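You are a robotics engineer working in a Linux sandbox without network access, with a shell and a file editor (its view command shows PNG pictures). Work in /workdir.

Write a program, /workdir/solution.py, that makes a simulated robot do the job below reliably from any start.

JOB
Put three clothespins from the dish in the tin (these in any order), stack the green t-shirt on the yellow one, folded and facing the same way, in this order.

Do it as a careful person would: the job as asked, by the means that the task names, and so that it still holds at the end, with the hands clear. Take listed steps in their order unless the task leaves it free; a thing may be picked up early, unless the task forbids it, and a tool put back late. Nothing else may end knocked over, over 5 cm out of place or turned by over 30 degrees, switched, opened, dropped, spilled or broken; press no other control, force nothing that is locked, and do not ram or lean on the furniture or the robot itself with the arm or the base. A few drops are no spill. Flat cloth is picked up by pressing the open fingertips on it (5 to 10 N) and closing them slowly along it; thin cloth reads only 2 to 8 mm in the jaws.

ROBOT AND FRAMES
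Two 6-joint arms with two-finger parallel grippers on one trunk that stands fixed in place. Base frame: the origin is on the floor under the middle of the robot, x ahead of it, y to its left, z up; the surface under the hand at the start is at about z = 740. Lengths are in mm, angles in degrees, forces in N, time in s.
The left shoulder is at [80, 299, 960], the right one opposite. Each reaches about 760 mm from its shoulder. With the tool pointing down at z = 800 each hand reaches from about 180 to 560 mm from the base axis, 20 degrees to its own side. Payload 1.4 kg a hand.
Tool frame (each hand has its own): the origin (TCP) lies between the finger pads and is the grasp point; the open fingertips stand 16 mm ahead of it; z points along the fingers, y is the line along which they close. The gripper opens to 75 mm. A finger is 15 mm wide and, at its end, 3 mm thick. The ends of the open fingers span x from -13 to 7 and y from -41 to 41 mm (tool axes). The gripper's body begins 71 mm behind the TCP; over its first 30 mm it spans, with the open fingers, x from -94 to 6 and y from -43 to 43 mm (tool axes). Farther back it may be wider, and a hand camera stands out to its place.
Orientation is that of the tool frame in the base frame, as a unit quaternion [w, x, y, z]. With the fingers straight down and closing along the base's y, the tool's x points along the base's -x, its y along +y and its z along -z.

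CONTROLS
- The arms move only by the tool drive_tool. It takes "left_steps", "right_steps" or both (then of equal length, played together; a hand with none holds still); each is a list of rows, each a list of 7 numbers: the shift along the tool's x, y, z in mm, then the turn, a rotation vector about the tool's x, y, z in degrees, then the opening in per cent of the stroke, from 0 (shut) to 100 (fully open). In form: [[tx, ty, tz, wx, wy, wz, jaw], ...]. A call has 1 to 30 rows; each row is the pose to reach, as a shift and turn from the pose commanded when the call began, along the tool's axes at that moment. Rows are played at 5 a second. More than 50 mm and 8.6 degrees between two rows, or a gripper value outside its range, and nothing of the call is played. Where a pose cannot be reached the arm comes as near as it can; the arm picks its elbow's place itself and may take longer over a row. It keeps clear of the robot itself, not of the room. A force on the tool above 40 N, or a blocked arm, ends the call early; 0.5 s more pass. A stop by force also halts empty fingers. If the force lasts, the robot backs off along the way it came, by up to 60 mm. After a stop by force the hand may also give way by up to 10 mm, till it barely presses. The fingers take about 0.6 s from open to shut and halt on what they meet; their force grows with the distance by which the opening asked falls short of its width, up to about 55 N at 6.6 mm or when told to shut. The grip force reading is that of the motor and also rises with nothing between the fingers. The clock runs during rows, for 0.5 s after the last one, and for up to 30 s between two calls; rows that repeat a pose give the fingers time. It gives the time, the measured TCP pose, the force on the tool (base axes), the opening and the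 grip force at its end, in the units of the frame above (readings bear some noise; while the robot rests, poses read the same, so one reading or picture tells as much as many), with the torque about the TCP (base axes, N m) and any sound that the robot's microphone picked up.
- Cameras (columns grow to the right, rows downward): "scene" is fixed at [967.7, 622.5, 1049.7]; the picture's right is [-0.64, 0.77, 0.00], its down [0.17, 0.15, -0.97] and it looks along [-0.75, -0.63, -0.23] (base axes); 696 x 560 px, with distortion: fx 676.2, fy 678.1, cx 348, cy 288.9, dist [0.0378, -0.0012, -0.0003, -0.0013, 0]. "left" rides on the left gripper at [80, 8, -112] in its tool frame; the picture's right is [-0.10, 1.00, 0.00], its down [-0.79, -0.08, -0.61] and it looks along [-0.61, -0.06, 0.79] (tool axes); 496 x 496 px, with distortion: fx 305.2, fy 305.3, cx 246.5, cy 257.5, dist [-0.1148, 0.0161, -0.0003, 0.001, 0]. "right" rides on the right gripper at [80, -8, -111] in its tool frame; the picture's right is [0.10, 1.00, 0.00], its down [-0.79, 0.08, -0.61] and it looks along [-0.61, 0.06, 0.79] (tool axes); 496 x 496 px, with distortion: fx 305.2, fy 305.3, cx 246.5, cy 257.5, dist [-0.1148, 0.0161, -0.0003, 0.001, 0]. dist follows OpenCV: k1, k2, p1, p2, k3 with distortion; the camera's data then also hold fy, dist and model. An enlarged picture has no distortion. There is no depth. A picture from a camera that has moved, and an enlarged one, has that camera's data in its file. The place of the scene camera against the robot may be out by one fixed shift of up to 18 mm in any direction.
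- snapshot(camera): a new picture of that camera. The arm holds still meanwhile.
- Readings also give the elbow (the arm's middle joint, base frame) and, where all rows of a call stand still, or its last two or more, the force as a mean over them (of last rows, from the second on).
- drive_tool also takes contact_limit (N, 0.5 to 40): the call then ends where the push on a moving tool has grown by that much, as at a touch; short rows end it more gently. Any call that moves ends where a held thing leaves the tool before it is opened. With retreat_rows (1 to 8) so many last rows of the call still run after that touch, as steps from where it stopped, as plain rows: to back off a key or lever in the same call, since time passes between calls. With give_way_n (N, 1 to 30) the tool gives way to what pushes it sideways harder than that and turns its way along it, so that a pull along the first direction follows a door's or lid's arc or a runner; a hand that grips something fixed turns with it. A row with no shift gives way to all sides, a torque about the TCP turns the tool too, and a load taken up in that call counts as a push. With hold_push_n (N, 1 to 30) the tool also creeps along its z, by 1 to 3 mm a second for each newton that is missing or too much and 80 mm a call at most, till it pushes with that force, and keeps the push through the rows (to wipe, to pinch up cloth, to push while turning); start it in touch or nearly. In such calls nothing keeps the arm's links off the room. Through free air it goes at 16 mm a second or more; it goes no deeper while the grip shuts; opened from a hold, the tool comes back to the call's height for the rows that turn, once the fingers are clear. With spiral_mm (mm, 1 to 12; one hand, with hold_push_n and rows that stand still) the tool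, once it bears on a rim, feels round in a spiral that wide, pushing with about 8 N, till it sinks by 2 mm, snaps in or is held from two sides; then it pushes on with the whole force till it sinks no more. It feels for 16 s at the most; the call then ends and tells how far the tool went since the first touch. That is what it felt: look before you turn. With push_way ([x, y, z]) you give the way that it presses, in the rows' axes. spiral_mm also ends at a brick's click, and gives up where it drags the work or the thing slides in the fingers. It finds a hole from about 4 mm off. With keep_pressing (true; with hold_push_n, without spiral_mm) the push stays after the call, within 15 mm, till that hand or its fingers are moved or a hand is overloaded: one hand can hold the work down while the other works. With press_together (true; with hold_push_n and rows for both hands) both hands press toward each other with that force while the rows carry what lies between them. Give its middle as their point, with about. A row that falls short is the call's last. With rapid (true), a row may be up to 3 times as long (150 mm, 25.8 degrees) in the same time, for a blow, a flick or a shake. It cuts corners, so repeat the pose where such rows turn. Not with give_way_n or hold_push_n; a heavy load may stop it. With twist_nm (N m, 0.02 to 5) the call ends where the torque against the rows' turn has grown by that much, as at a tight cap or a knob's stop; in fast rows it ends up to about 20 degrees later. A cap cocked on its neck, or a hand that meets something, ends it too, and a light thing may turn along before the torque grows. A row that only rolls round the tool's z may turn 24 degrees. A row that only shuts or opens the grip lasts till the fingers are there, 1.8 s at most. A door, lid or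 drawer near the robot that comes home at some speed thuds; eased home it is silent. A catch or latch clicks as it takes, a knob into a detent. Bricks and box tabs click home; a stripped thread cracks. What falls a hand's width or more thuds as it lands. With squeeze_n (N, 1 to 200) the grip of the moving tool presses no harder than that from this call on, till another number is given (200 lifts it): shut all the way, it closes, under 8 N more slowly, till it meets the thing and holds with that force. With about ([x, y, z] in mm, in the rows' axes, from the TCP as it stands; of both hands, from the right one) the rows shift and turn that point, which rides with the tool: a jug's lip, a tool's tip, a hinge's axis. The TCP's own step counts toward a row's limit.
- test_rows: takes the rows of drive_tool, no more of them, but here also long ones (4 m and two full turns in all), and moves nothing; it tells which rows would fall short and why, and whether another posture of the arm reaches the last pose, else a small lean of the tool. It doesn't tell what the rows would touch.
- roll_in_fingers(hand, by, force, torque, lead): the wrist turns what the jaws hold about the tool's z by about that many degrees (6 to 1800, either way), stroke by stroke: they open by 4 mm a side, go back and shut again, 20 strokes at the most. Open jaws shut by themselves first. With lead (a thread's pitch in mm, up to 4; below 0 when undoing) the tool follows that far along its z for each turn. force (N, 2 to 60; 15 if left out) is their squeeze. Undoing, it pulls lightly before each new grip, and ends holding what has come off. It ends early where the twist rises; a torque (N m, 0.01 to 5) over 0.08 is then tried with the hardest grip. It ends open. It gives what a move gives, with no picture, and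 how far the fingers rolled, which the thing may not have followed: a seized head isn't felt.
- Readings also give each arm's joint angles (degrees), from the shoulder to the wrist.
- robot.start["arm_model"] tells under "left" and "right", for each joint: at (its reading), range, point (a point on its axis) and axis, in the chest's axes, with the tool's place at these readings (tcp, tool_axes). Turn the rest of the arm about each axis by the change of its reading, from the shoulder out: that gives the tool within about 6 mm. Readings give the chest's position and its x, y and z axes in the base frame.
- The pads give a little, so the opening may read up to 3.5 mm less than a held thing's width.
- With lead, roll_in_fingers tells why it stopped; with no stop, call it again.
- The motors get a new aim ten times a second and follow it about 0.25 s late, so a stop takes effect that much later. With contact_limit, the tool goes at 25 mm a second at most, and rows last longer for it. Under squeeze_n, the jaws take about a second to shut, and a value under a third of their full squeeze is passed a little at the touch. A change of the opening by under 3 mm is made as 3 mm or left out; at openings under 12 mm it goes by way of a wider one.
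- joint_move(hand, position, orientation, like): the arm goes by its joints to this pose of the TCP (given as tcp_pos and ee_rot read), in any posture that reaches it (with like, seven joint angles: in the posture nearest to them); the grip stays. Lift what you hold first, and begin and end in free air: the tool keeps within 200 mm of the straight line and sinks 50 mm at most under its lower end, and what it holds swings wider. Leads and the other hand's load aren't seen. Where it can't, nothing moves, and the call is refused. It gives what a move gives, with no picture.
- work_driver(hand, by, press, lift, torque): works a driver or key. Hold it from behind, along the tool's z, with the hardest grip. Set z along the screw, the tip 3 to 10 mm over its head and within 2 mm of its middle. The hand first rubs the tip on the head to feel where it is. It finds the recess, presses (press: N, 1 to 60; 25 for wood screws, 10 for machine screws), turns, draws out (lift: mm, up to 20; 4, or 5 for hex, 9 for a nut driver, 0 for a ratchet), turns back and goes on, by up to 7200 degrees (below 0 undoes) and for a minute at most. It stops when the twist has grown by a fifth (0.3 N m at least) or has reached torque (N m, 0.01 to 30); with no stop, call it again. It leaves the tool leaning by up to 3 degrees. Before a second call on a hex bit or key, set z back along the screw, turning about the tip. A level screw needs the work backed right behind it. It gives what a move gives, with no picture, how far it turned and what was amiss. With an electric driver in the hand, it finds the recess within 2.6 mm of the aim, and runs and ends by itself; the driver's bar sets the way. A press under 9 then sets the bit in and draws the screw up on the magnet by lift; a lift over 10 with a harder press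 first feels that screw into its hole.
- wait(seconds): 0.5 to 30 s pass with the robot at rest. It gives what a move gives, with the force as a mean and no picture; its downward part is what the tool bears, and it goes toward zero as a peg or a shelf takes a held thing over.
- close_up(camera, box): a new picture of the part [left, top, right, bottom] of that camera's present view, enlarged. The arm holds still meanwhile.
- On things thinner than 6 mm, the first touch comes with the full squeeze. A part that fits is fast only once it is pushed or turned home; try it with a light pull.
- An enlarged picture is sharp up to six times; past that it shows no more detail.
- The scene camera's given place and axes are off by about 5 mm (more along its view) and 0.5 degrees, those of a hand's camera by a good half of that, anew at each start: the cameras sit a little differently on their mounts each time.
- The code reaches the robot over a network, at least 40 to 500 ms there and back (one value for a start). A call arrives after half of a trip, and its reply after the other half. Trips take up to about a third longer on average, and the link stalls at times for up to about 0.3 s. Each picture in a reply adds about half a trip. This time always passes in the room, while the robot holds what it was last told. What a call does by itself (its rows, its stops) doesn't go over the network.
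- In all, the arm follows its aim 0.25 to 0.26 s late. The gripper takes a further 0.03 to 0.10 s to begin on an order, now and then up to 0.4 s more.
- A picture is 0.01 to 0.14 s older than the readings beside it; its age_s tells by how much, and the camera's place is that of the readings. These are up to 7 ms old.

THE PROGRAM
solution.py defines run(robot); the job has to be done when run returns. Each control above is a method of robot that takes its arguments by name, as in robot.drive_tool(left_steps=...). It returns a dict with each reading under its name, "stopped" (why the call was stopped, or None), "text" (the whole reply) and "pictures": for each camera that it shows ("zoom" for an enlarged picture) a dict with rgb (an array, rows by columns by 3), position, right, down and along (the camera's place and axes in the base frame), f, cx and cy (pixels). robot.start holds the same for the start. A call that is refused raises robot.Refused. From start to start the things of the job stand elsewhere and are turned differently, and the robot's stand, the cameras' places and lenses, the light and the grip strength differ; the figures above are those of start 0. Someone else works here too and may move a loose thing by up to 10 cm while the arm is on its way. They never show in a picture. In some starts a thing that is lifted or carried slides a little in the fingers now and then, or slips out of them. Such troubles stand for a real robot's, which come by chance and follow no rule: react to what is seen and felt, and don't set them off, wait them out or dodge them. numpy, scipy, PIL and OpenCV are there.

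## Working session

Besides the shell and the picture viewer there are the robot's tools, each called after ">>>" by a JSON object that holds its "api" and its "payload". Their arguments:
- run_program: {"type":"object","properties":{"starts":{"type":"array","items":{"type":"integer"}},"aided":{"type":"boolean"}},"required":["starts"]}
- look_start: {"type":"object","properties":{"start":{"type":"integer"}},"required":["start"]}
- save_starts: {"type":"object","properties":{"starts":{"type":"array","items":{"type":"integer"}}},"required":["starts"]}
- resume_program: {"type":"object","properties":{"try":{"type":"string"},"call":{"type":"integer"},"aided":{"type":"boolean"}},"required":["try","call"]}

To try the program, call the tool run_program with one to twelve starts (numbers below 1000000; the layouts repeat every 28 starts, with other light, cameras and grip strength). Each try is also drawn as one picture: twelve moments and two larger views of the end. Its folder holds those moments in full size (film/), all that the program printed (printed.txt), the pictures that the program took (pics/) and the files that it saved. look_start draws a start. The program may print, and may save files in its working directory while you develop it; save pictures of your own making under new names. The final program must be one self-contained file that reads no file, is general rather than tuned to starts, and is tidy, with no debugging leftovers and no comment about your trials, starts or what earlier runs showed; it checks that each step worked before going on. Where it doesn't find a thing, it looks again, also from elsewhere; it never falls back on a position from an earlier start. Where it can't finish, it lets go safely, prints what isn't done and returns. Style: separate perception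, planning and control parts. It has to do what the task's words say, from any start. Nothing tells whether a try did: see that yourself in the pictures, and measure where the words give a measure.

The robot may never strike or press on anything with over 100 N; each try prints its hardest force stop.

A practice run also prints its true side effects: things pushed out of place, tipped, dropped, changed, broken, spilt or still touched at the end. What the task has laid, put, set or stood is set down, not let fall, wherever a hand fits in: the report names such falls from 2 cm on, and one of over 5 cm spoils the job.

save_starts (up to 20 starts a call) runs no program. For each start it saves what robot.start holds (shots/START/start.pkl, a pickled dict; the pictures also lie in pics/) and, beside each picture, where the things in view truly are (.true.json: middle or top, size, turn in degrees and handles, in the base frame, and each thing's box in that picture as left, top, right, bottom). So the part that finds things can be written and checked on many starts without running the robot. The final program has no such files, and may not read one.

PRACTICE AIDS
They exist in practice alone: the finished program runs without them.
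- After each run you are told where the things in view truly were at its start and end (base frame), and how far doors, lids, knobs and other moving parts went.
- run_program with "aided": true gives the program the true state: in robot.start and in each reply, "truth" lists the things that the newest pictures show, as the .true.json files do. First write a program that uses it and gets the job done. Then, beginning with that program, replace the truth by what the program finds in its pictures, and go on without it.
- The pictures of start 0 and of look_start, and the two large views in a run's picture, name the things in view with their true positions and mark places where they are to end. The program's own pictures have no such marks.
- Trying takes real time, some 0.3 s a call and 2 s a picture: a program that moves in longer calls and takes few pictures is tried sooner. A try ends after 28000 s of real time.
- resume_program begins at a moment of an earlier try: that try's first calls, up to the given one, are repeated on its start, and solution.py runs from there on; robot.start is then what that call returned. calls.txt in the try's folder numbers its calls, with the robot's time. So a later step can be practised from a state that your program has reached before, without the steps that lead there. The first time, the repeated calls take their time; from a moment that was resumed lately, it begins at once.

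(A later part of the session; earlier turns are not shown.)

```bash
cd /workdir && cat src/40_plan.py; cat exp/dev.py; cat tools/mk.sh tools/load.py
```

```text
# ----------------------------------------------------------------------------
# Planning: poses of the hands, and the place to spread the shirt
# ----------------------------------------------------------------------------

# Place, lean and camera direction of the left and the right hand for surveying the table.
FIRST_VIEWPOINTS = ((((300, 170, 1060), 12, 0), ((300, -170, 1060), 12, 0)),
                    (((360, 330, 980), 0, -25), ((340, -330, 1000), 0, 0)),
                    (((400, 200, 930), 0, 35), ((380, -200, 950), 5, -45)),
                    (((380, 400, 1000), 10, -10), ((520, -330, 1070), 25, 0)),
                    (((300, 280, 1000), 20, 5), ((300, -60, 1040), 15, 30)))
MORE_VIEWPOINTS = ((((330, 460, 1020), 10, 0), ((330, -460, 1020), 10, 0)),
                   (((430, 140, 1040), 25, 20), ((430, -140, 1040), 25, -20)))


def looking(hand, point, lean=0.0, yaw=None):
    return Step(np.array(point, float), tool_axes(bearing(hand, point), lean, yaw), STROKE)


def holding(hand, point, lean, roll=0.0):
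    """A shut hand that leans away from its arm's base."""
    return Step(np.array(point, float), tool_axes(bearing(hand, point), lean) @ turn("z", roll), 0.0)


def facing(hand, spot, z, distance, lean, swing=0.0):
    """A hand whose camera looks from the side at what hangs over a spot."""
    toward = bearing(hand, spot) - SIDE[hand] * swing
    axes = tool_axes(toward, lean)
    return Step(at_height(spot - heading(toward) * distance, z) - axes @ CAMERA, axes, STROKE)


def tips_at(spot, z, axes, opening=0.0):
    return Step(at_height(spot, z) - TIP_AHEAD * axes[:, 2], axes, opening)


def resting_on(spot, z, axes, opening):
    """The fingertips over a spot, with their lowest corner at a height."""
    return tips_at(spot, z - 7 * min(axes[2, 0], 0) + abs(axes[2, 1]) * opening / 2, axes, opening)


def shifted(step, shift, opening=None):
    return Step(step.point + shift, step.axes, step.opening if opening is None else opening)


HOVER = 45.0


def hovering(step, height=HOVER):
    """The pose from which a hand looks at the place where it is going to pinch."""
    return shifted(step, UP * height - step.axes[:, 2] * 35)


def hand_points(step):
    """Points all over the outside of a gripper and its camera."""
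    shares = np.linspace(0, 1, 9)[:, None, None]
    points = [(finger[:4] + shares * (finger[4:] - finger[:4])).reshape(-1, 3) for finger in gripper_parts(step.opening)[1:]]
    points.append([(x, y * half_width, z) for x in (-94, -44, 6) for y in (-1, 0, 1)
                   for z, half_width in ((-71, 43), (-101, 44), (-115, 54))])
    points.append(CAMERA + np.array([[x, y, z] for x in (-20, 20) for y in (-28, 28) for z in (-20, 20)]))
    return np.concatenate(points) @ step.axes.T + step.point


def is_free(hand, step, boxes, margin=8.0):
    """Whether the arm can go down to a step without touching any of the boxes."""
    if not all(reachable(hand, step.point + rise * UP, step.axes, 2) for rise in (0, 30)):
        return False
    points = hand_points(step)
    return not any(np.any((box.distance(points) < margin) & (points[:, 2] < box.top + margin)) for box in boxes)


# Where a pinch is wanted, and how far it may move inward, turn and lean; the first lean is the best.
Wish = namedtuple("Wish", "start inward deepest opening yaw play leans z",
                  defaults=(sorted(range(-12, 52, 3), key=abs), TABLE_Z))
Pinch = namedtuple("Pinch", "step spot cost")


def plan_pinch(hand, wish, scene):
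    """The pose with both fingertips level that comes nearest to a wish; None if there is none."""
    boxes = scene.obstacles(wish.z)
    choices = sorted((abs(off) + abs(lean - wish.leans[0]), wish.yaw + off, lean)
                     for off in range(-wish.play, wish.play + 1, 5) for lean in wish.leans)
    for depth in range(0, wish.deepest + 1, 4):
        spot = wish.start + wish.inward * depth
        for cost, toward, lean in choices:
            step = resting_on(spot, wish.z, tool_axes(toward, lean), wish.opening)
            if is_free(hand, step, boxes) and clear_of_trunk(hovering(step).point, step.axes, 2):
                return Pinch(step, spot, cost + 4 * depth)
    return None


def at_tip(hand, shirt, tip, deepest):
    spot = shirt.inside(tip, 16)
    return Wish(spot, unit(spot - tip), deepest, 40.0, bearing(hand, spot), 45)


def helpful_holds(shirt, last):
    """The holds that bring the shirt nearer to lying flat and face down, best first, as a name and a tip for each hand.

    A shirt that hangs from a diagonal is laid as a triangle whose far tip is a sleeve. It is then laid by its
    sleeves, which spreads the hem, and at last by the hem. It ends face down only if each hand holds the side
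    that is to lie on its side; else it is hung from a corner by the hand that should have that corner.
    """
    flat, misfit = fit_flat(shirt)
    body, body_misfit = fit_flat(shirt, 270, (-20, 0, 20))
    hem_is_spread = body_misfit < 8 and abs(body.yaw) < 35
    face = -1 if shirt.print_area() > (1500 if last == "sleeves" else 150) else 1
    if shirt.area > 110000 and misfit < 21 or shirt.area > 100000 and misfit < 30 and not hem_is_spread:
        hem, sleeve = ({hand: flat.corner(shirt, part, face * SIDE[hand]) for hand in HANDS} for part in ("hem", "sleeve"))
    elif hem_is_spread:
        hem = {hand: body.corner(shirt, "hem", face * SIDE[hand]) for hand in HANDS}
        sleeve = {hand: shirt.tip(heading(115 * face * SIDE[hand])) for hand in HANDS}
    else:
        return triangle_holds(shirt, last)
    return ([("hem", hem)] * (last != "hem") + [("sleeves", sleeve)] * bool(sleeve["left"][1] > sleeve["right"][1] + 200)
            + [("diagonal", {hand: sleeve[hand], OTHER[hand]: hem[OTHER[hand]]}) for hand in HANDS]
            + [("corner", {hand: part[hand]}) for part in (sleeve, hem) for hand in HANDS])


def triangle_holds(shirt, last):
    """The holds for a triangle. A shallow one ends in a corner of the hem, a deep one in a sleeve.

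    A deep one that shows the print has its sleeves on the right sides.
    """
    ends = {hand: shirt.tip(heading(115 * SIDE[hand])) for hand in HANDS}
    base = ends["left"] - ends["right"]
    away = -normal_of(unit(base))
    far = shirt.tip(away)
    depth = (far - ends["left"]) @ away
    if np.linalg.norm(base) < 350 or depth < 170:
        return []
    near, remote = sorted(HANDS, key=lambda hand: np.linalg.norm(ends[hand] - far))
    holds = [("hem", {near: ends[near], remote: far})] * bool(depth < 243)
    if shirt.print_area() > 500 or last in ("corner", "diagonal"):
        return holds + [("sleeves", {remote: ends[remote], near: far})]
    return holds + [("corner", {remote: far}), ("corner", {near: ends[remote]})]


def arms_cross(tips):
    """Whether one hand would come under or beyond the other arm."""
    return tips["left"][1] < tips["right"][1] + 70 or any(
        np.linalg.norm(np.linspace(arm_base(hand), tips[hand]) - tips[OTHER[hand]], axis=1).min() < 220 for hand in HANDS)


def plan_hold(shirt, scene, last):
    """The name and the wishes of the best hold that the hands reach without crossing, or None."""
    for name, tips in helpful_holds(shirt, last):
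        if len(tips) == 2 and arms_cross(tips):
            continue
        wishes = {hand: at_tip(hand, shirt, tip, {"hem": 20, "sleeves": 52}.get(name, 32)) for hand, tip in tips.items()}
        if all(plan_pinch(hand, wish, scene) for hand, wish in wishes.items()):
            return name, wishes
    return None


def plan_pick_up(shirt, scene, skip):
    """A hand's wish at one of the tips that stand out the most, or in the middle of a shirt that lies on the pile."""
    if scene.pile.distance(shirt.middle) == 0:
        spot = (shirt.middle + scene.pile.middle) / 2
        return {"right": Wish(spot, unit(scene.pile.middle - spot), 20, 40.0, bearing("right", spot), 45)._replace(z=scene.pile.top + 4)}
    tips = []
    for tip in sorted((shirt.tip(way) for way in COMPASS), key=lambda tip: -np.linalg.norm(tip - shirt.middle)):
        if all(np.linalg.norm(tip - other) > 40 for other in tips):
            tips.append(tip)
    for deepest in (8, 100):
        plans = []
        for tip, hand in product(tips, HANDS):
            wish = at_tip(hand, shirt, tip, deepest)
            pinch = plan_pinch(hand, wish, scene)
            if pinch is not None:
                askew = abs(wrap(angle_of(tip - shirt.middle) - bearing(hand, tip)))
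                plans.append((pinch.cost + max(askew - 90, 0) / 2 - np.linalg.norm(tip - shirt.middle), {hand: wish}))
        if plans:
            return sorted(plans, key=lambda plan: plan[0])[skip % len(plans)][1]
    raise Failure("no hand reaches the t-shirt")


def plan_pin_grip(pin, tin, others):
    """A hand and its plainest pose across a pin; close to other things it opens less, tilts, and grips off the middle."""
    choices = product(range(0, 40, 2), (0, -14, 14), (0, -12, 12, -24, 24), (40.0, 29.0))
    for lean, tilt, along, opening in sorted(choices, key=lambda c: c[0] + 3 * abs(c[1]) + 2 * abs(c[2]) - 2 * c[3]):
        for hand in HANDS:
            toward = bearing(hand, pin.middle)
            for yaw in sorted((pin.yaw, pin.yaw + 180), key=lambda yaw: abs(wrap(yaw - toward))):
                axes = tool_axes(toward, lean, yaw) @ twist([tilt, 0, 0])
                step = resting_on(pin.place(along, 0), TABLE_Z + (2.0 if tilt else 5.5), axes, opening)
                if is_free(hand, step, [tin, *others], 0.5 if tilt else 3.0):
                    return hand, step
    if others:
        return plan_pin_grip(pin, tin, [])
    raise Failure("no hand reaches a clothespin")


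def plan_pin_place(hand, tin, taken, overhang):
    """The pose that sets a pin across the tin, beside the others or, if there is no room, on them.

    The pin's middle lies by the overhang from the fingers toward the camera; the arm comes to rest a little short.
    """
    def overlap(along, half_width):
        return np.sum(np.abs(taken[:, 0] - along) < half_width)

    along = min((-27, 27, *sorted(range(-30, 31, 3), key=abs)), key=lambda along: overlap(along, 14) // 10)
    spot = tin.place(along, 0)
    toward = bearing(hand, spot)
    yaw = toward + wrap(tin.yaw + 90 - toward, 180)
    rise = 14 if overlap(along, 7) > 60 else 3 * (overlap(along, 22) > 60)
    return tips_at(spot + heading(yaw) * (overhang + 4), TABLE_Z + 7 + rise, tool_axes(toward, 0, yaw))


def plan_bed(scene):
    """Where the spread shirt has the most room, with its collar at the table's near edge."""
    def cost(flat):
        outline = flat.outline()
        lacking = [3 * (16 - scene.tin.distance(outline).min()), (16 - scene.dish.distance(outline).min()) / 2,
                   0.3 * (scene.lane()[0] + 20 - outline[:, 1].min()), 0.4 * (235 - flat.collar[0]), 7 * (flat.yaw - 8)]
        lacking += [np.linalg.norm(flat.place(SHIRT_LENGTH, SIDE[hand] * 60) - arm_base(hand)) - 675 for hand in HANDS]
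        if scene.basket is not None:
            room = scene.basket.distance(outline).min()
            lacking += [0.8 * (80 - room), 3 * (48 - room)]
        return np.square(np.maximum(lacking, 0)).sum() + flat.yaw ** 2 / 2 + (flat.collar[1] - scene.lane_middle() / 2) ** 2 / 400

    right, left = scene.lane()
    return min((Flat(np.array([max(scene.calibration.near_edge(y) - 38, 195) + ahead, y]), yaw) for ahead in (0, 20, 40)
                for y in np.arange(right + 130, left - 200, 4) for yaw in range(-8, 15, 2)), key=cost)


def plan_hem_spot(scene):
    """Where the middle of the hem is set down so that both hands reach its corners well."""
    def cost(spot):
        corners = {hand: spot + [0, SIDE[hand] * 150] for hand in HANDS}
        lacking = [1.5 * (60 - scene.dish.distance(corners["left"])), (scene.lane()[0] + 40 - corners["right"][1]) / 2,
                   corners["left"][1] - scene.lane()[1], (590 - spot[0]) / 2]
        lacking += [np.linalg.norm(corners[hand] - arm_base(hand)) - 600 for hand in HANDS]
        if scene.basket is not None:
            lacking.append(75 - scene.basket.distance(corners["right"]))
        return np.square(np.maximum(lacking, 0)).sum() + (spot[1] - scene.lane_middle()) ** 2 / 100

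    return min((np.array(spot) for spot in product(range(520, 591, 10), np.arange(*scene.lane(), 10))), key=cost)


def plan_hem_down(scene, bed, gap):
    """The poses in which the hands let go of the hem's corners; a stretched arm droops, so they keep above the table."""
    ends = {}
    for hand in HANDS:
        spot = bed.place(410, SIDE[hand] * gap / 2)
        z = TABLE_Z + (20 if scene.dish.distance(spot) < 28 else 12)
        pinch = plan_pinch(hand, Wish(spot, -bed.axes()[0], 80, 30.0, bearing(hand, spot), 60, (35, 40, 30, 45, 50, 25), z), scene)
        if pinch is None:
            raise Failure("there is no room to lay the t-shirt out")
        ends[hand] = pinch.step._replace(opening=0.0)
    return ends


FOLD_LEANS = (29, 26, 23, 20, 16, 12)


def hold_fold(middle, z, yaw, gap, sag=0.0, trail=0.0):
    """Both hands at the corners of a packet's fold, leaning toward each other, their fingers trailing toward yaw.

    The left one is aimed higher by its sag.
    """
    trailing = twist(at_height(heading(yaw - 90), 0) * trail)
    return {hand: tips_at(middle + heading(yaw + 90) * SIDE[hand] * gap / 2, z + sag * (hand == "left"),
                          trailing @ tool_axes(yaw - SIDE[hand] * 90, FOLD_LEANS[0])) for hand in HANDS}


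def plan_lay_on_pile(pile, gap, length, trail=24.0):
    """The way of the hands that sets a hanging packet's collar on the pile's far end and draws its fold to the near end.

    The fingers turn with the cloth, so that they leave no kink in it; the stretched left arm lags, and so it leads a little.
    """
    hang, near_end = length - 14, PILE_MIDDLE - length / 2 + 21
    stations = ((hang + 8, hang + 55, 6, 0), (hang + 8, hang + 14, 6, 0), (hang - 16, hang - 22, 6, 0),
                (hang * 0.47, hang * 0.53, 3, trail / 2), (26, 42, 0, trail), (0, 14, 0, trail))
    return [hold_fold(pile.place(near_end + ahead, 0), pile.top + height, pile.yaw + 2, gap, *posture)
            for ahead, height, *posture in stations]


def plan_pile_shift(pile, gap, length):
    """The shift toward the lane that brings the pile within the reach of both hands."""
    for distance in range(0, 260, 5):
        shift = heading(93) * distance
        try:
            for steps in plan_lay_on_pile(pile._replace(middle=pile.middle + shift), gap, length):
                for hand, step in steps.items():
                    within_reach(hand, step.point, step.axes, (0,))
        except Failure:
            continue
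        return shift
    raise Failure("the pile is out of reach")




# ---- development harness ----
import pickle, time, builtins, traceback, sys
np.set_printoptions(precision=1, suppress=True, linewidth=200)
CAP = [2300]
_LOG = open('log.txt', 'w'); _R = [None]; _N = [0]
def log(*a): builtins.print(*a, file=_LOG, flush=True)
def print(*a): log('PRINT', *a); builtins.print(f'[{_R[0].n}]', *a)
def who(k=2): return sys._getframe(k).f_code.co_name
def tr():
    t = _R[0].truth.get('green t-shirt')
    return t and {k: t.get(k) for k in ('own_corners', 'neck', 'lies_open', 'top_z')}
class Recorder:
    def __init__(s, robot):
        s.robot, s.start, s.Refused, s.calls, s.last = robot, robot.start, robot.Refused, [], robot.start
        s.truth = {t['name']: t for t in robot.start.get('truth', [])}; s.t0 = time.time(); s.n = 0
        pickle.dump({k: v for k, v in robot.start.items() if k != 'pictures'}, open('start.pkl', 'wb'))
    def __getattr__(s, name):
        def call(**kw):
            if s.last['time_s'] - s.start['time_s'] > CAP[0]: raise RuntimeError('time cap')
            try: rep = getattr(s.robot, name)(**kw)
            except s.Refused as e: log('REFUSED', name, e); raise
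            s.n += 1
            for t in rep.get('truth', []): s.truth[t['name']] = t
            if 'left_tcp_pos' in rep:
                s.last = rep; st = [f.name for f in traceback.extract_stack() if f.name not in ('move', '_play', 'call', 'carry', 'carry_abreast', 'carry_both', 'set_down', 'wrapped')][-2:]
                log(f"#{s.n} t={rep['time_s']} real={time.time()-s.t0:.0f} {'/'.join(st)} r{max([len(v) for k, v in kw.items() if k.endswith('_steps')] + [0])}",
                    *[f"{h[0].upper()} {np.array(rep[h+'_tcp_pos']).round()} w{rep[h+'_grip_width']} F{np.linalg.norm(rep[h+'_wrist_force']):.0f}" for h in HANDS if h + '_steps' in kw], rep['stopped'] or '')
            s.calls.append((name, kw, {k: v for k, v in rep.items() if k != 'pictures'},
                            {c: {k: v for k, v in p.items() if k != 'rgb'} for c, p in rep.get('pictures', {}).items()}))
            return rep
        return call
    def dump(s): pickle.dump(s.calls, open('log.pkl', 'wb'))
def ortho(views, z=745):
    acc, wt = 0, 0
    for v in views:
        L = from_above(v, np.dstack([cv2.distanceTransform(v.clear.astype(np.uint8), cv2.DIST_L2, 3).clip(0, 25) / 25, v.rgb]), z)
        w = L[..., 0] * np.exp(-np.linalg.norm(GRID - v.position[:2], axis=-1) / 25.)
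        acc = acc + L[..., 1:] * w[..., None]; wt = wt + w
    return np.ascontiguousarray((acc / np.maximum(wt, 1e-30)[..., None])[..., ::-1].astype(np.uint8))
def after(owner, name, hook):
    old = owner[name] if isinstance(owner, dict) else getattr(owner, name)
    def wrapped(*a, **k):
        r = old(*a, **k)
        try: hook(r, *a, **k)
        except Exception: log('hook', name, traceback.format_exc()[-400:])
        return r
    owner.__setitem__(name, wrapped) if isinstance(owner, dict) else setattr(owner, name, wrapped)
_TOP = {}
def _save_top(): cv2.imwrite(_TOP['file'], _TOP['im'][::-1, ::-1][60:380, _TOP['c'] - 160:_TOP['c'] + 160])
def _mark(p, c=(0, 255, 255)):
    if _TOP: cv2.drawMarker(_TOP['im'], tuple(int(x) for x in grid_cells(np.array(p)[:2])), c, cv2.MARKER_CROSS, 8, 1); _save_top()
def _on_shirt(sil, views, z):
    if sil is None: return log('LOOK none')
    tag = [f.name for f in traceback.extract_stack() if f.name not in ('wrapped', 'look_at_shirt', 'look_at_stack', '_on_shirt')][-1]
    _N[0] += 1; im = ortho(views, z); t = tr()
    cv2.polylines(im, [grid_cells(sil.outline).astype(np.int32)], True, (255, 255, 255), 1)
    if t and t['own_corners']:
        for p, c in zip(t['own_corners'] + [t['neck']], [(255, 0, 0), (255, 200, 0), (0, 0, 255), (255, 0, 255), (0, 0, 0)]):
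            cv2.circle(im, tuple(int(c) for c in grid_cells(np.array(p[:2]))), 3, c, 1)
    _TOP.update(im=im, file=f'top{_N[0]:02d}_{tag}.jpg', c=int(np.clip(660 - grid_cells(sil.middle)[0], 160, 500))); _save_top()
    pickle.dump(dict(mask=np.packbits(sil.mask), emblem=np.packbits(sil.emblem), unseen=np.packbits(sil.unseen), truth=t, n=_R[0].n), open(f'top{_N[0]:02d}_{tag}.pkl', 'wb'))
    log('LOOK', _N[0], tag, 'call', _R[0].n, 'area', round(sil.area), 'middle', sil.middle, 'emblem', sil.emblem.sum() * 4, t)
def _on_flat(r, shirt, start=0, yaws=()):
    log('FLAT', start, len(yaws), r[0].collar, round(r[0].yaw), round(r[1], 1))
def _on_corner(p, views, holder, height, depth):
    ims = []; log('CORNER', p, 'holder', holder, tr())
    for v in views:
        im = np.ascontiguousarray(v.rgb[..., ::-1]); m = shirt_masks(v)[0]; im[m & ~shrunk(m, 1)] = 255
        if p is not None: cv2.circle(im, tuple(int(c) for c in v.pixels(p)), 6, (0, 0, 255), 2)
        ims.append(cv2.resize(im[::-1, ::-1], (330, 330), interpolation=cv2.INTER_AREA))
    _N[0] += 1; cv2.imwrite(f'air{_N[0]:02d}.jpg', np.hstack(ims))
_SCENE = []
def peek(tag, p, half=170, cam='scene'):
    r = _R[0]
    if cam == 'scene':
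        if not _SCENE: _SCENE.append(r.snapshot(camera='scene')['pictures']['scene'])
        c = _SCENE[0]
    else: c = r.snapshot(camera=cam)['pictures'][cam]
    l = (np.array(p, float) - c['position']) @ np.column_stack([c['right'], c['down'], c['along']]); H, W = c['rgb'].shape[:2]
    q = l[:2] / l[2]; q = q * (1 + c['dist'][0] * q @ q)
    u, v = q * c['f'] + [c['cx'], c['cy']]; rad = min(half / l[2] * c['f'], W / 2 - 2)
    u, v = np.clip(u, rad, W - rad), np.clip(v, rad * .75, H - rad * .75)
    im = r.close_up(camera=cam, box=[int(u - rad), int(v - .75 * rad), int(u + rad), int(v + .75 * rad)])['pictures']['zoom']['rgb']
    _N[0] += 1; cv2.imwrite(f'z{_N[0]:02d}_{tag}.jpg', im[..., ::-1] if cam == 'scene' else im[::-1, ::-1, ::-1])
def final_views(job):
    a = job.arms; pile = job.scene.pile
    for k, (dx, dy, z, lean, yaw) in enumerate([(-60, 0, 1010, 0, 0), (0, 200, 900, 30, -90)]):
        a.move({'right': [Step(at_height(pile.place(dx, dy), z), tool_axes(pile.yaw + yaw, lean), STROKE)]}, rest=1)
        peek(f'pile{k}', at_height(pile.middle, 795), 175, 'right')
    log('FINAL', _R[0].truth.get('green t-shirt'), _R[0].truth.get('folded yellow t-shirt'))
def variant(k):
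    log('VARIANT', k)
def _on_shape(r, shirt, yaw):
    box = min((shirt.box(yaw + more) for more in range(-10, 11)), key=lambda box: np.prod(box.size))
    log('SHAPE', np.array([100 * s for s, _ in r]).round(), box.size, 'turn', round(box.yaw - yaw), 'jut', round(shirt.jutting(box.yaw), 1), 'fill', round(shirt.area / np.prod(box.size), 2), 'print', shirt.print_area(), box.local(GRID[shirt.emblem].mean(0)))
def _on_edge(r, shirt, pile, views):
    box = shirt.box(pile.yaw); log('EDGE', round(r, 1), pile.local(box.middle) - [PILE_MIDDLE, 0], box.size, 'pile', pile.middle, pile.yaw)
def instrument():
    G = globals()
    after(G, 'find_shirt', _on_shirt); after(G, 'fit_flat', _on_flat); after(G, 'lowest_corner', _on_corner)
    after(G, 'lowest_height', lambda r, v, h: log('LOW', r, h))
    after(G, 'plan_bed', lambda r, s: log('BED', r))
    after(G, 'find_pins', lambda r, v: log('PINS', [(p.middle, round(p.yaw)) for p in r], [(t['centre'], t['yaw']) for t in _R[0].calls[-1][2].get('truth', []) if t['name'] == 'clothespin']))
    after(G, 'covered_in_tin', lambda r, v, t: log('INSIDE', round(len(r) / 210.6, 2))); after(G, 'plan_pin_place', lambda r, h, t, k, o: log('PLACE', t.local(r.point), r.point[2], round(o, 1)))
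    after(G, 'fit_outline', lambda r, *a: log('FIT', r[0].size, r[0].middle, r[0].yaw, round(r[1], 2)))
    after(Worker, 'survey', lambda r, w: (log('CAL', w.scene.calibration.error, w.scene.calibration.table, 'lane', w.scene.lane(), _R[0].truth), pickle.dump(
        dict({n: getattr(w.scene, n) and tuple(getattr(w.scene, n)) for n in ('tin', 'dish', 'pile', 'basket')}, table=w.scene.calibration.table, error=w.scene.calibration.error, colour=w.scene.calibration.table_colour), open('scene.pkl', 'wb'))))
    after(Worker, 'stretch', lambda r, *a: log('TAUT', round(r), tr()))
    after(Worker, 'take_lowest', lambda r, *a: log('LENGTH', round(r)))
    def on_shift(r, sil, v, spot, z):
        im = np.ascontiguousarray(v.rgb[..., ::-1]); near = sil.outline[np.linalg.norm(sil.outline - spot, axis=1) < 90][::3]
        for d, c in ((0, (255, 0, 0)), (r, (255, 255, 255))):
            for p in v.pixels(np.column_stack([near, np.full(len(near), z)]) + d): cv2.circle(im, tuple(int(x) for x in p), 1, c, -1)
        cv2.drawMarker(im, tuple(int(x) for x in v.pixels(at_height(spot, z) + r)), (0, 255, 255), cv2.MARKER_CROSS, 10, 1)
        cv2.imwrite(f'hov{_R[0].n:03d}.jpg', im[::-1, ::-1][130:, 60:-60]); log('HOVER', v.hand, spot, r)
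    after(Silhouette, 'shift_in', on_shift)
    old = Worker.press_and_close
    def wrapped(self, goals, harder):
        for h, g in goals.items(): p = (g.point + 16 * g.axes[:, 2])[:2]; _mark(p); log('PINCH', h, p, round(np.degrees(np.arccos(-g.axes[2, 2]))), harder)
        return old(self, goals, harder)
    Worker.press_and_close = wrapped
    after(G, 'plan_hold', lambda r, *a: log('HOLD', r and r[0]))
    after(G, 'shape_faults', _on_shape); after(G, 'edge_error', _on_edge); after(G, 'find_neck', lambda r, s, f: log('NECK', round(r), tr() and round((tr()['neck'][:2] - f.collar) @ f.axes()[1])))
    after(G, 'plan_pile_shift', lambda r, p, g, L: log('SHIFT', r, p.middle, p.yaw, g, L, _R[0].truth.get('folded yellow t-shirt')))
    def on_carry(r, w, routes, **k):
        if 'turn_onto_pile' in [f.name for f in traceback.extract_stack()] and w.arms.point('left')[2] > 950:
            peek('hang', (w.arms.point('left') + w.arms.point('right')) / 2 - [0, 0, 110], 200)
    after(Worker, 'carry', on_carry)
    after(Worker, 'survey', lambda r, w: log('SWAY', w.arms.swaying)); after(ShirtJob, 'check_stack', lambda r, j: log('CHECK', r, 'SWAY', j.arms.swaying))
    variant(int(__import__('os').getcwd().split('start')[-1].split('_')[0]))
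    after(ShirtJob, 'check_stack', lambda r, j, *a: final_views(j))
_run = run
def run(robot):
    rec = _R[0] = Recorder(robot); instrument()
    try: globals().get('go', _run)(rec)
    except Exception: log(traceback.format_exc()); builtins.print(traceback.format_exc()[-300:])
    finally: rec.dump()
#!/bin/bash
cd /workdir; cat src/[0-9]*.py "$@" > solution.py; python3 -c "import ast;ast.parse(open('solution.py').read())"
"""exec this: gives src/* and load(run) -> views (in order), truth"""
import sys,glob,pickle,json,os,time
sys.path.insert(0,'/workdir/tools'); from mont import mont
for _f in sorted(glob.glob('/workdir/src/[0-9]*.py')): exec(compile(open(_f).read(),_f,'exec'))
np.set_printoptions(precision=1,suppress=True,linewidth=190)
def load(run, most=999):
    calls=pickle.load(open(run+'/log.pkl','rb')); s=run.split('start')[1]
    files=[f for f in sorted(glob.glob(run+'/pics/*.png'),key=lambda f:int(os.path.basename(f).split('_')[0])) if not os.path.basename(f).startswith('000')]
    last=None; views=[]; truth={}; k=0
    try: last=pickle.load(open(run+'/start.pkl','rb'))
    except Exception:
        if os.path.exists(f'/workdir/shots/{s}/start.pkl'): last=pickle.load(open(f'/workdir/shots/{s}/start.pkl','rb'))
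    for n,(name,kw,rep,pics) in enumerate(calls):
        if 'left_tcp_pos' in rep: last=rep
        for t in rep.get('truth',[]):
            if t['name']=='clothespin':
                P=truth.setdefault('pins',[])
                if len(P)<3 and all(np.linalg.norm(np.array(p['centre'])-t['centre'])>10 for p in P): P.append(t)
            truth.setdefault(t['name'],t)
        for cam,p in pics.items():
            f=files[k]; k+=1
            if cam in HANDS and len(views)<most:
                assert cam in f,(f,cam)
                w,x,y,z=last[cam+'_ee_rot']
                v=View(cam,dict(p,rgb=cv2.imread(f)[...,::-1].copy()),np.array(last[cam+'_tcp_pos'],float),Rotation.from_quat([x,y,z,w]).as_matrix(),last[cam+'_joint angles'],last[cam+'_grip_width'])
                v.n=n+1; v.truth=rep.get('truth'); views.append(v)
    return views,truth
def ortho(views, z=745):
    acc, wt = 0, 0
    for v in views:
        w = from_above(v, cv2.distanceTransform(v.clear.astype(np.uint8), cv2.DIST_L2, 3).clip(0, 25) / 25, z)
        w = w * np.exp(-np.linalg.norm(GRID - v.position[:2], axis=-1) / 25.)
        acc = acc + from_above(v, v.rgb, z) * w[..., None]; wt = wt + w
    return np.ascontiguousarray((acc / np.maximum(wt, 1e-30)[..., None])[..., ::-1].astype(np.uint8))
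```

```bash
cd /workdir && grep -nE "PINS|INSIDE|PRINT|CAL|SWAY|PLACE" runs/031_start58/log.txt | cut -c1-330 | head -50; cat tools/mont.py; cat tools/stacks.py
```

```text
11:CAL {'left': array([-0.7,  8. , -0.2, -1.8, -0.8, -6.5]), 'right': array([-1.1,  0.7, -3.3, -2.2,  1.7, -3.8])} [ 274.4 1104.8    0.4] lane (np.float64(-263.0), np.float64(202.13689096053602)) {}
12:SWAY set()
16:INSIDE 0.0
18:PINS [(array([564.1, 268.6]), 70), (array([620.6, 248.9]), 70), (array([679.9, 228.6]), 69)] []
20:PINS [(array([571.8, 266.9]), 70)] []
24:PLACE [-27.   4.] 763.0 0
32:PLACE [-27. -17.] 763.0 -21.0
38:INSIDE 1.23
40:PINS [(array([551.7, 267.6]), 70), (array([659.6, 229.4]), 69)] []
42:PINS [(array([524.3, 284.9]), 70)] []
44:PINS [(array([627.3, 245.9]), 68), (array([524.3, 284.2]), 70)] []
48:PLACE [27.  4.] 763.0 0
52:PLACE [27. 11.] 763.0 7.0
58:INSIDE 2.35
60:PINS [(array([653.5, 228.7]), 70)] []
62:PINS [] []
63:PRINT Trying again: a clothespin is not where it was.
67:INSIDE 2.35
69:PINS [(array([655.7, 226.3]), 69)] []
71:PINS [] []
72:PRINT Trying again: a clothespin is not where it was.
76:INSIDE 2.33
78:PINS [(array([669.3, 226.8]), 69)] []
80:PINS [] []
81:PRINT Trying again: a clothespin is not where it was.
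86:INSIDE 2.36
88:PINS [(array([672.5, 226.4]), 69)] []
90:PINS [] []
91:PRINT Trying again: a clothespin is not where it was.
95:INSIDE 2.4
97:PINS [(array([672.6, 225.3]), 69)] []
99:PINS [] []
100:PRINT Trying again: a clothespin is not where it was.
104:INSIDE 2.36
106:PINS [(array([675.8, 224.7]), 69)] []
108:PINS [] []
109:PRINT Trying again: a clothespin is not where it was.
114:INSIDE 2.38
116:PINS [(array([673.3, 225.2]), 69)] []
118:PINS [] []
119:PRINT Trying again: a clothespin is not where it was.
123:INSIDE 2.37
125:PINS [(array([661.8, 227.3]), 69)] []
127:PINS [] []
128:PRINT Trying again: a clothespin is not where it was.
132:INSIDE 2.38
134:PINS [(array([669. , 226.6]), 69)] []
136:PINS [] []
137:PRINT Trying again: a clothespin is not where it was.
142:INSIDE 2.36
import sys, cv2, numpy as np
def mont(files, out, cols=4, scale=1.0, labels=None):
    ims=[cv2.imread(f) if isinstance(f,str) else f for f in files]
    h=max(i.shape[0] for i in ims); w=max(i.shape[1] for i in ims)
    h2,w2=int(h*scale),int(w*scale)
    rows=(len(ims)+cols-1)//cols
    M=np.zeros((rows*h2,cols*w2,3),np.uint8)
    for k,im in enumerate(ims):
        im=cv2.resize(im,(int(im.shape[1]*scale),int(im.shape[0]*scale)),interpolation=cv2.INTER_AREA)
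        if im.ndim==2: im=cv2.cvtColor(im,cv2.COLOR_GRAY2BGR)
        lab=labels[k] if labels else (files[k][-28:] if isinstance(files[k],str) else str(k))
        cv2.putText(im,str(lab),(3,14),0,0.45,(0,0,0),3);cv2.putText(im,str(lab),(3,14),0,0.45,(0,255,255),1)
        M[(k//cols)*h2:(k//cols)*h2+im.shape[0],(k%cols)*w2:(k%cols)*w2+im.shape[1]]=im
    cv2.imwrite(out,M)
if __name__=='__main__':
    mont(sys.argv[4:],sys.argv[1],int(sys.argv[2]),float(sys.argv[3]))
"""stacks.py out RUN...: the last two views of the stack of each try"""
import sys,glob,cv2,re; sys.path.insert(0,'/workdir/tools'); from mont import mont
ims=[];L=[]
for R in sys.argv[2:]:
    for t in ('pile0','pile1'):
        F=sorted(glob.glob(R+f'/z*_{t}.jpg'),key=lambda f:int(re.search(r'/z(\d+)',f).group(1)))
        if F:
            im=cv2.imread(F[-1]); h,w=im.shape[:2]; im=im[int(h*.1):int(h*.9),int(w*.17):int(w*.83)] if t=='pile0' else im[int(h*.15):int(h*.85),int(w*.1):int(w*.9)]
            ims.append(cv2.resize(im,(490,445) if t=='pile0' else (490,322),interpolation=cv2.INTER_AREA)); L.append(R.split('start')[1])
ims=[cv2.copyMakeBorder(i,0,445-i.shape[0],0,0,cv2.BORDER_CONSTANT) for i in ims]
mont(ims,sys.argv[1],4,1.0,L)
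```

```bash
cd /workdir && timeout 200 python3 tools/stacks.py v/s1.png runs/031_start{56,58,61,62,63,65} && timeout 200 python3 tools/stacks.py v/s2.png runs/031_start{67,68,70,71,75,76}; grep -hE "INSIDE" runs/031_start70/log.txt runs/031_start71/log.txt | tr '\n' ' '
```

```text
INSIDE 0.0 INSIDE 1.03 INSIDE 1.06 INSIDE 2.36 INSIDE 3.64 INSIDE 0.0 INSIDE 1.13 INSIDE 2.3 INSIDE 3.58 
```

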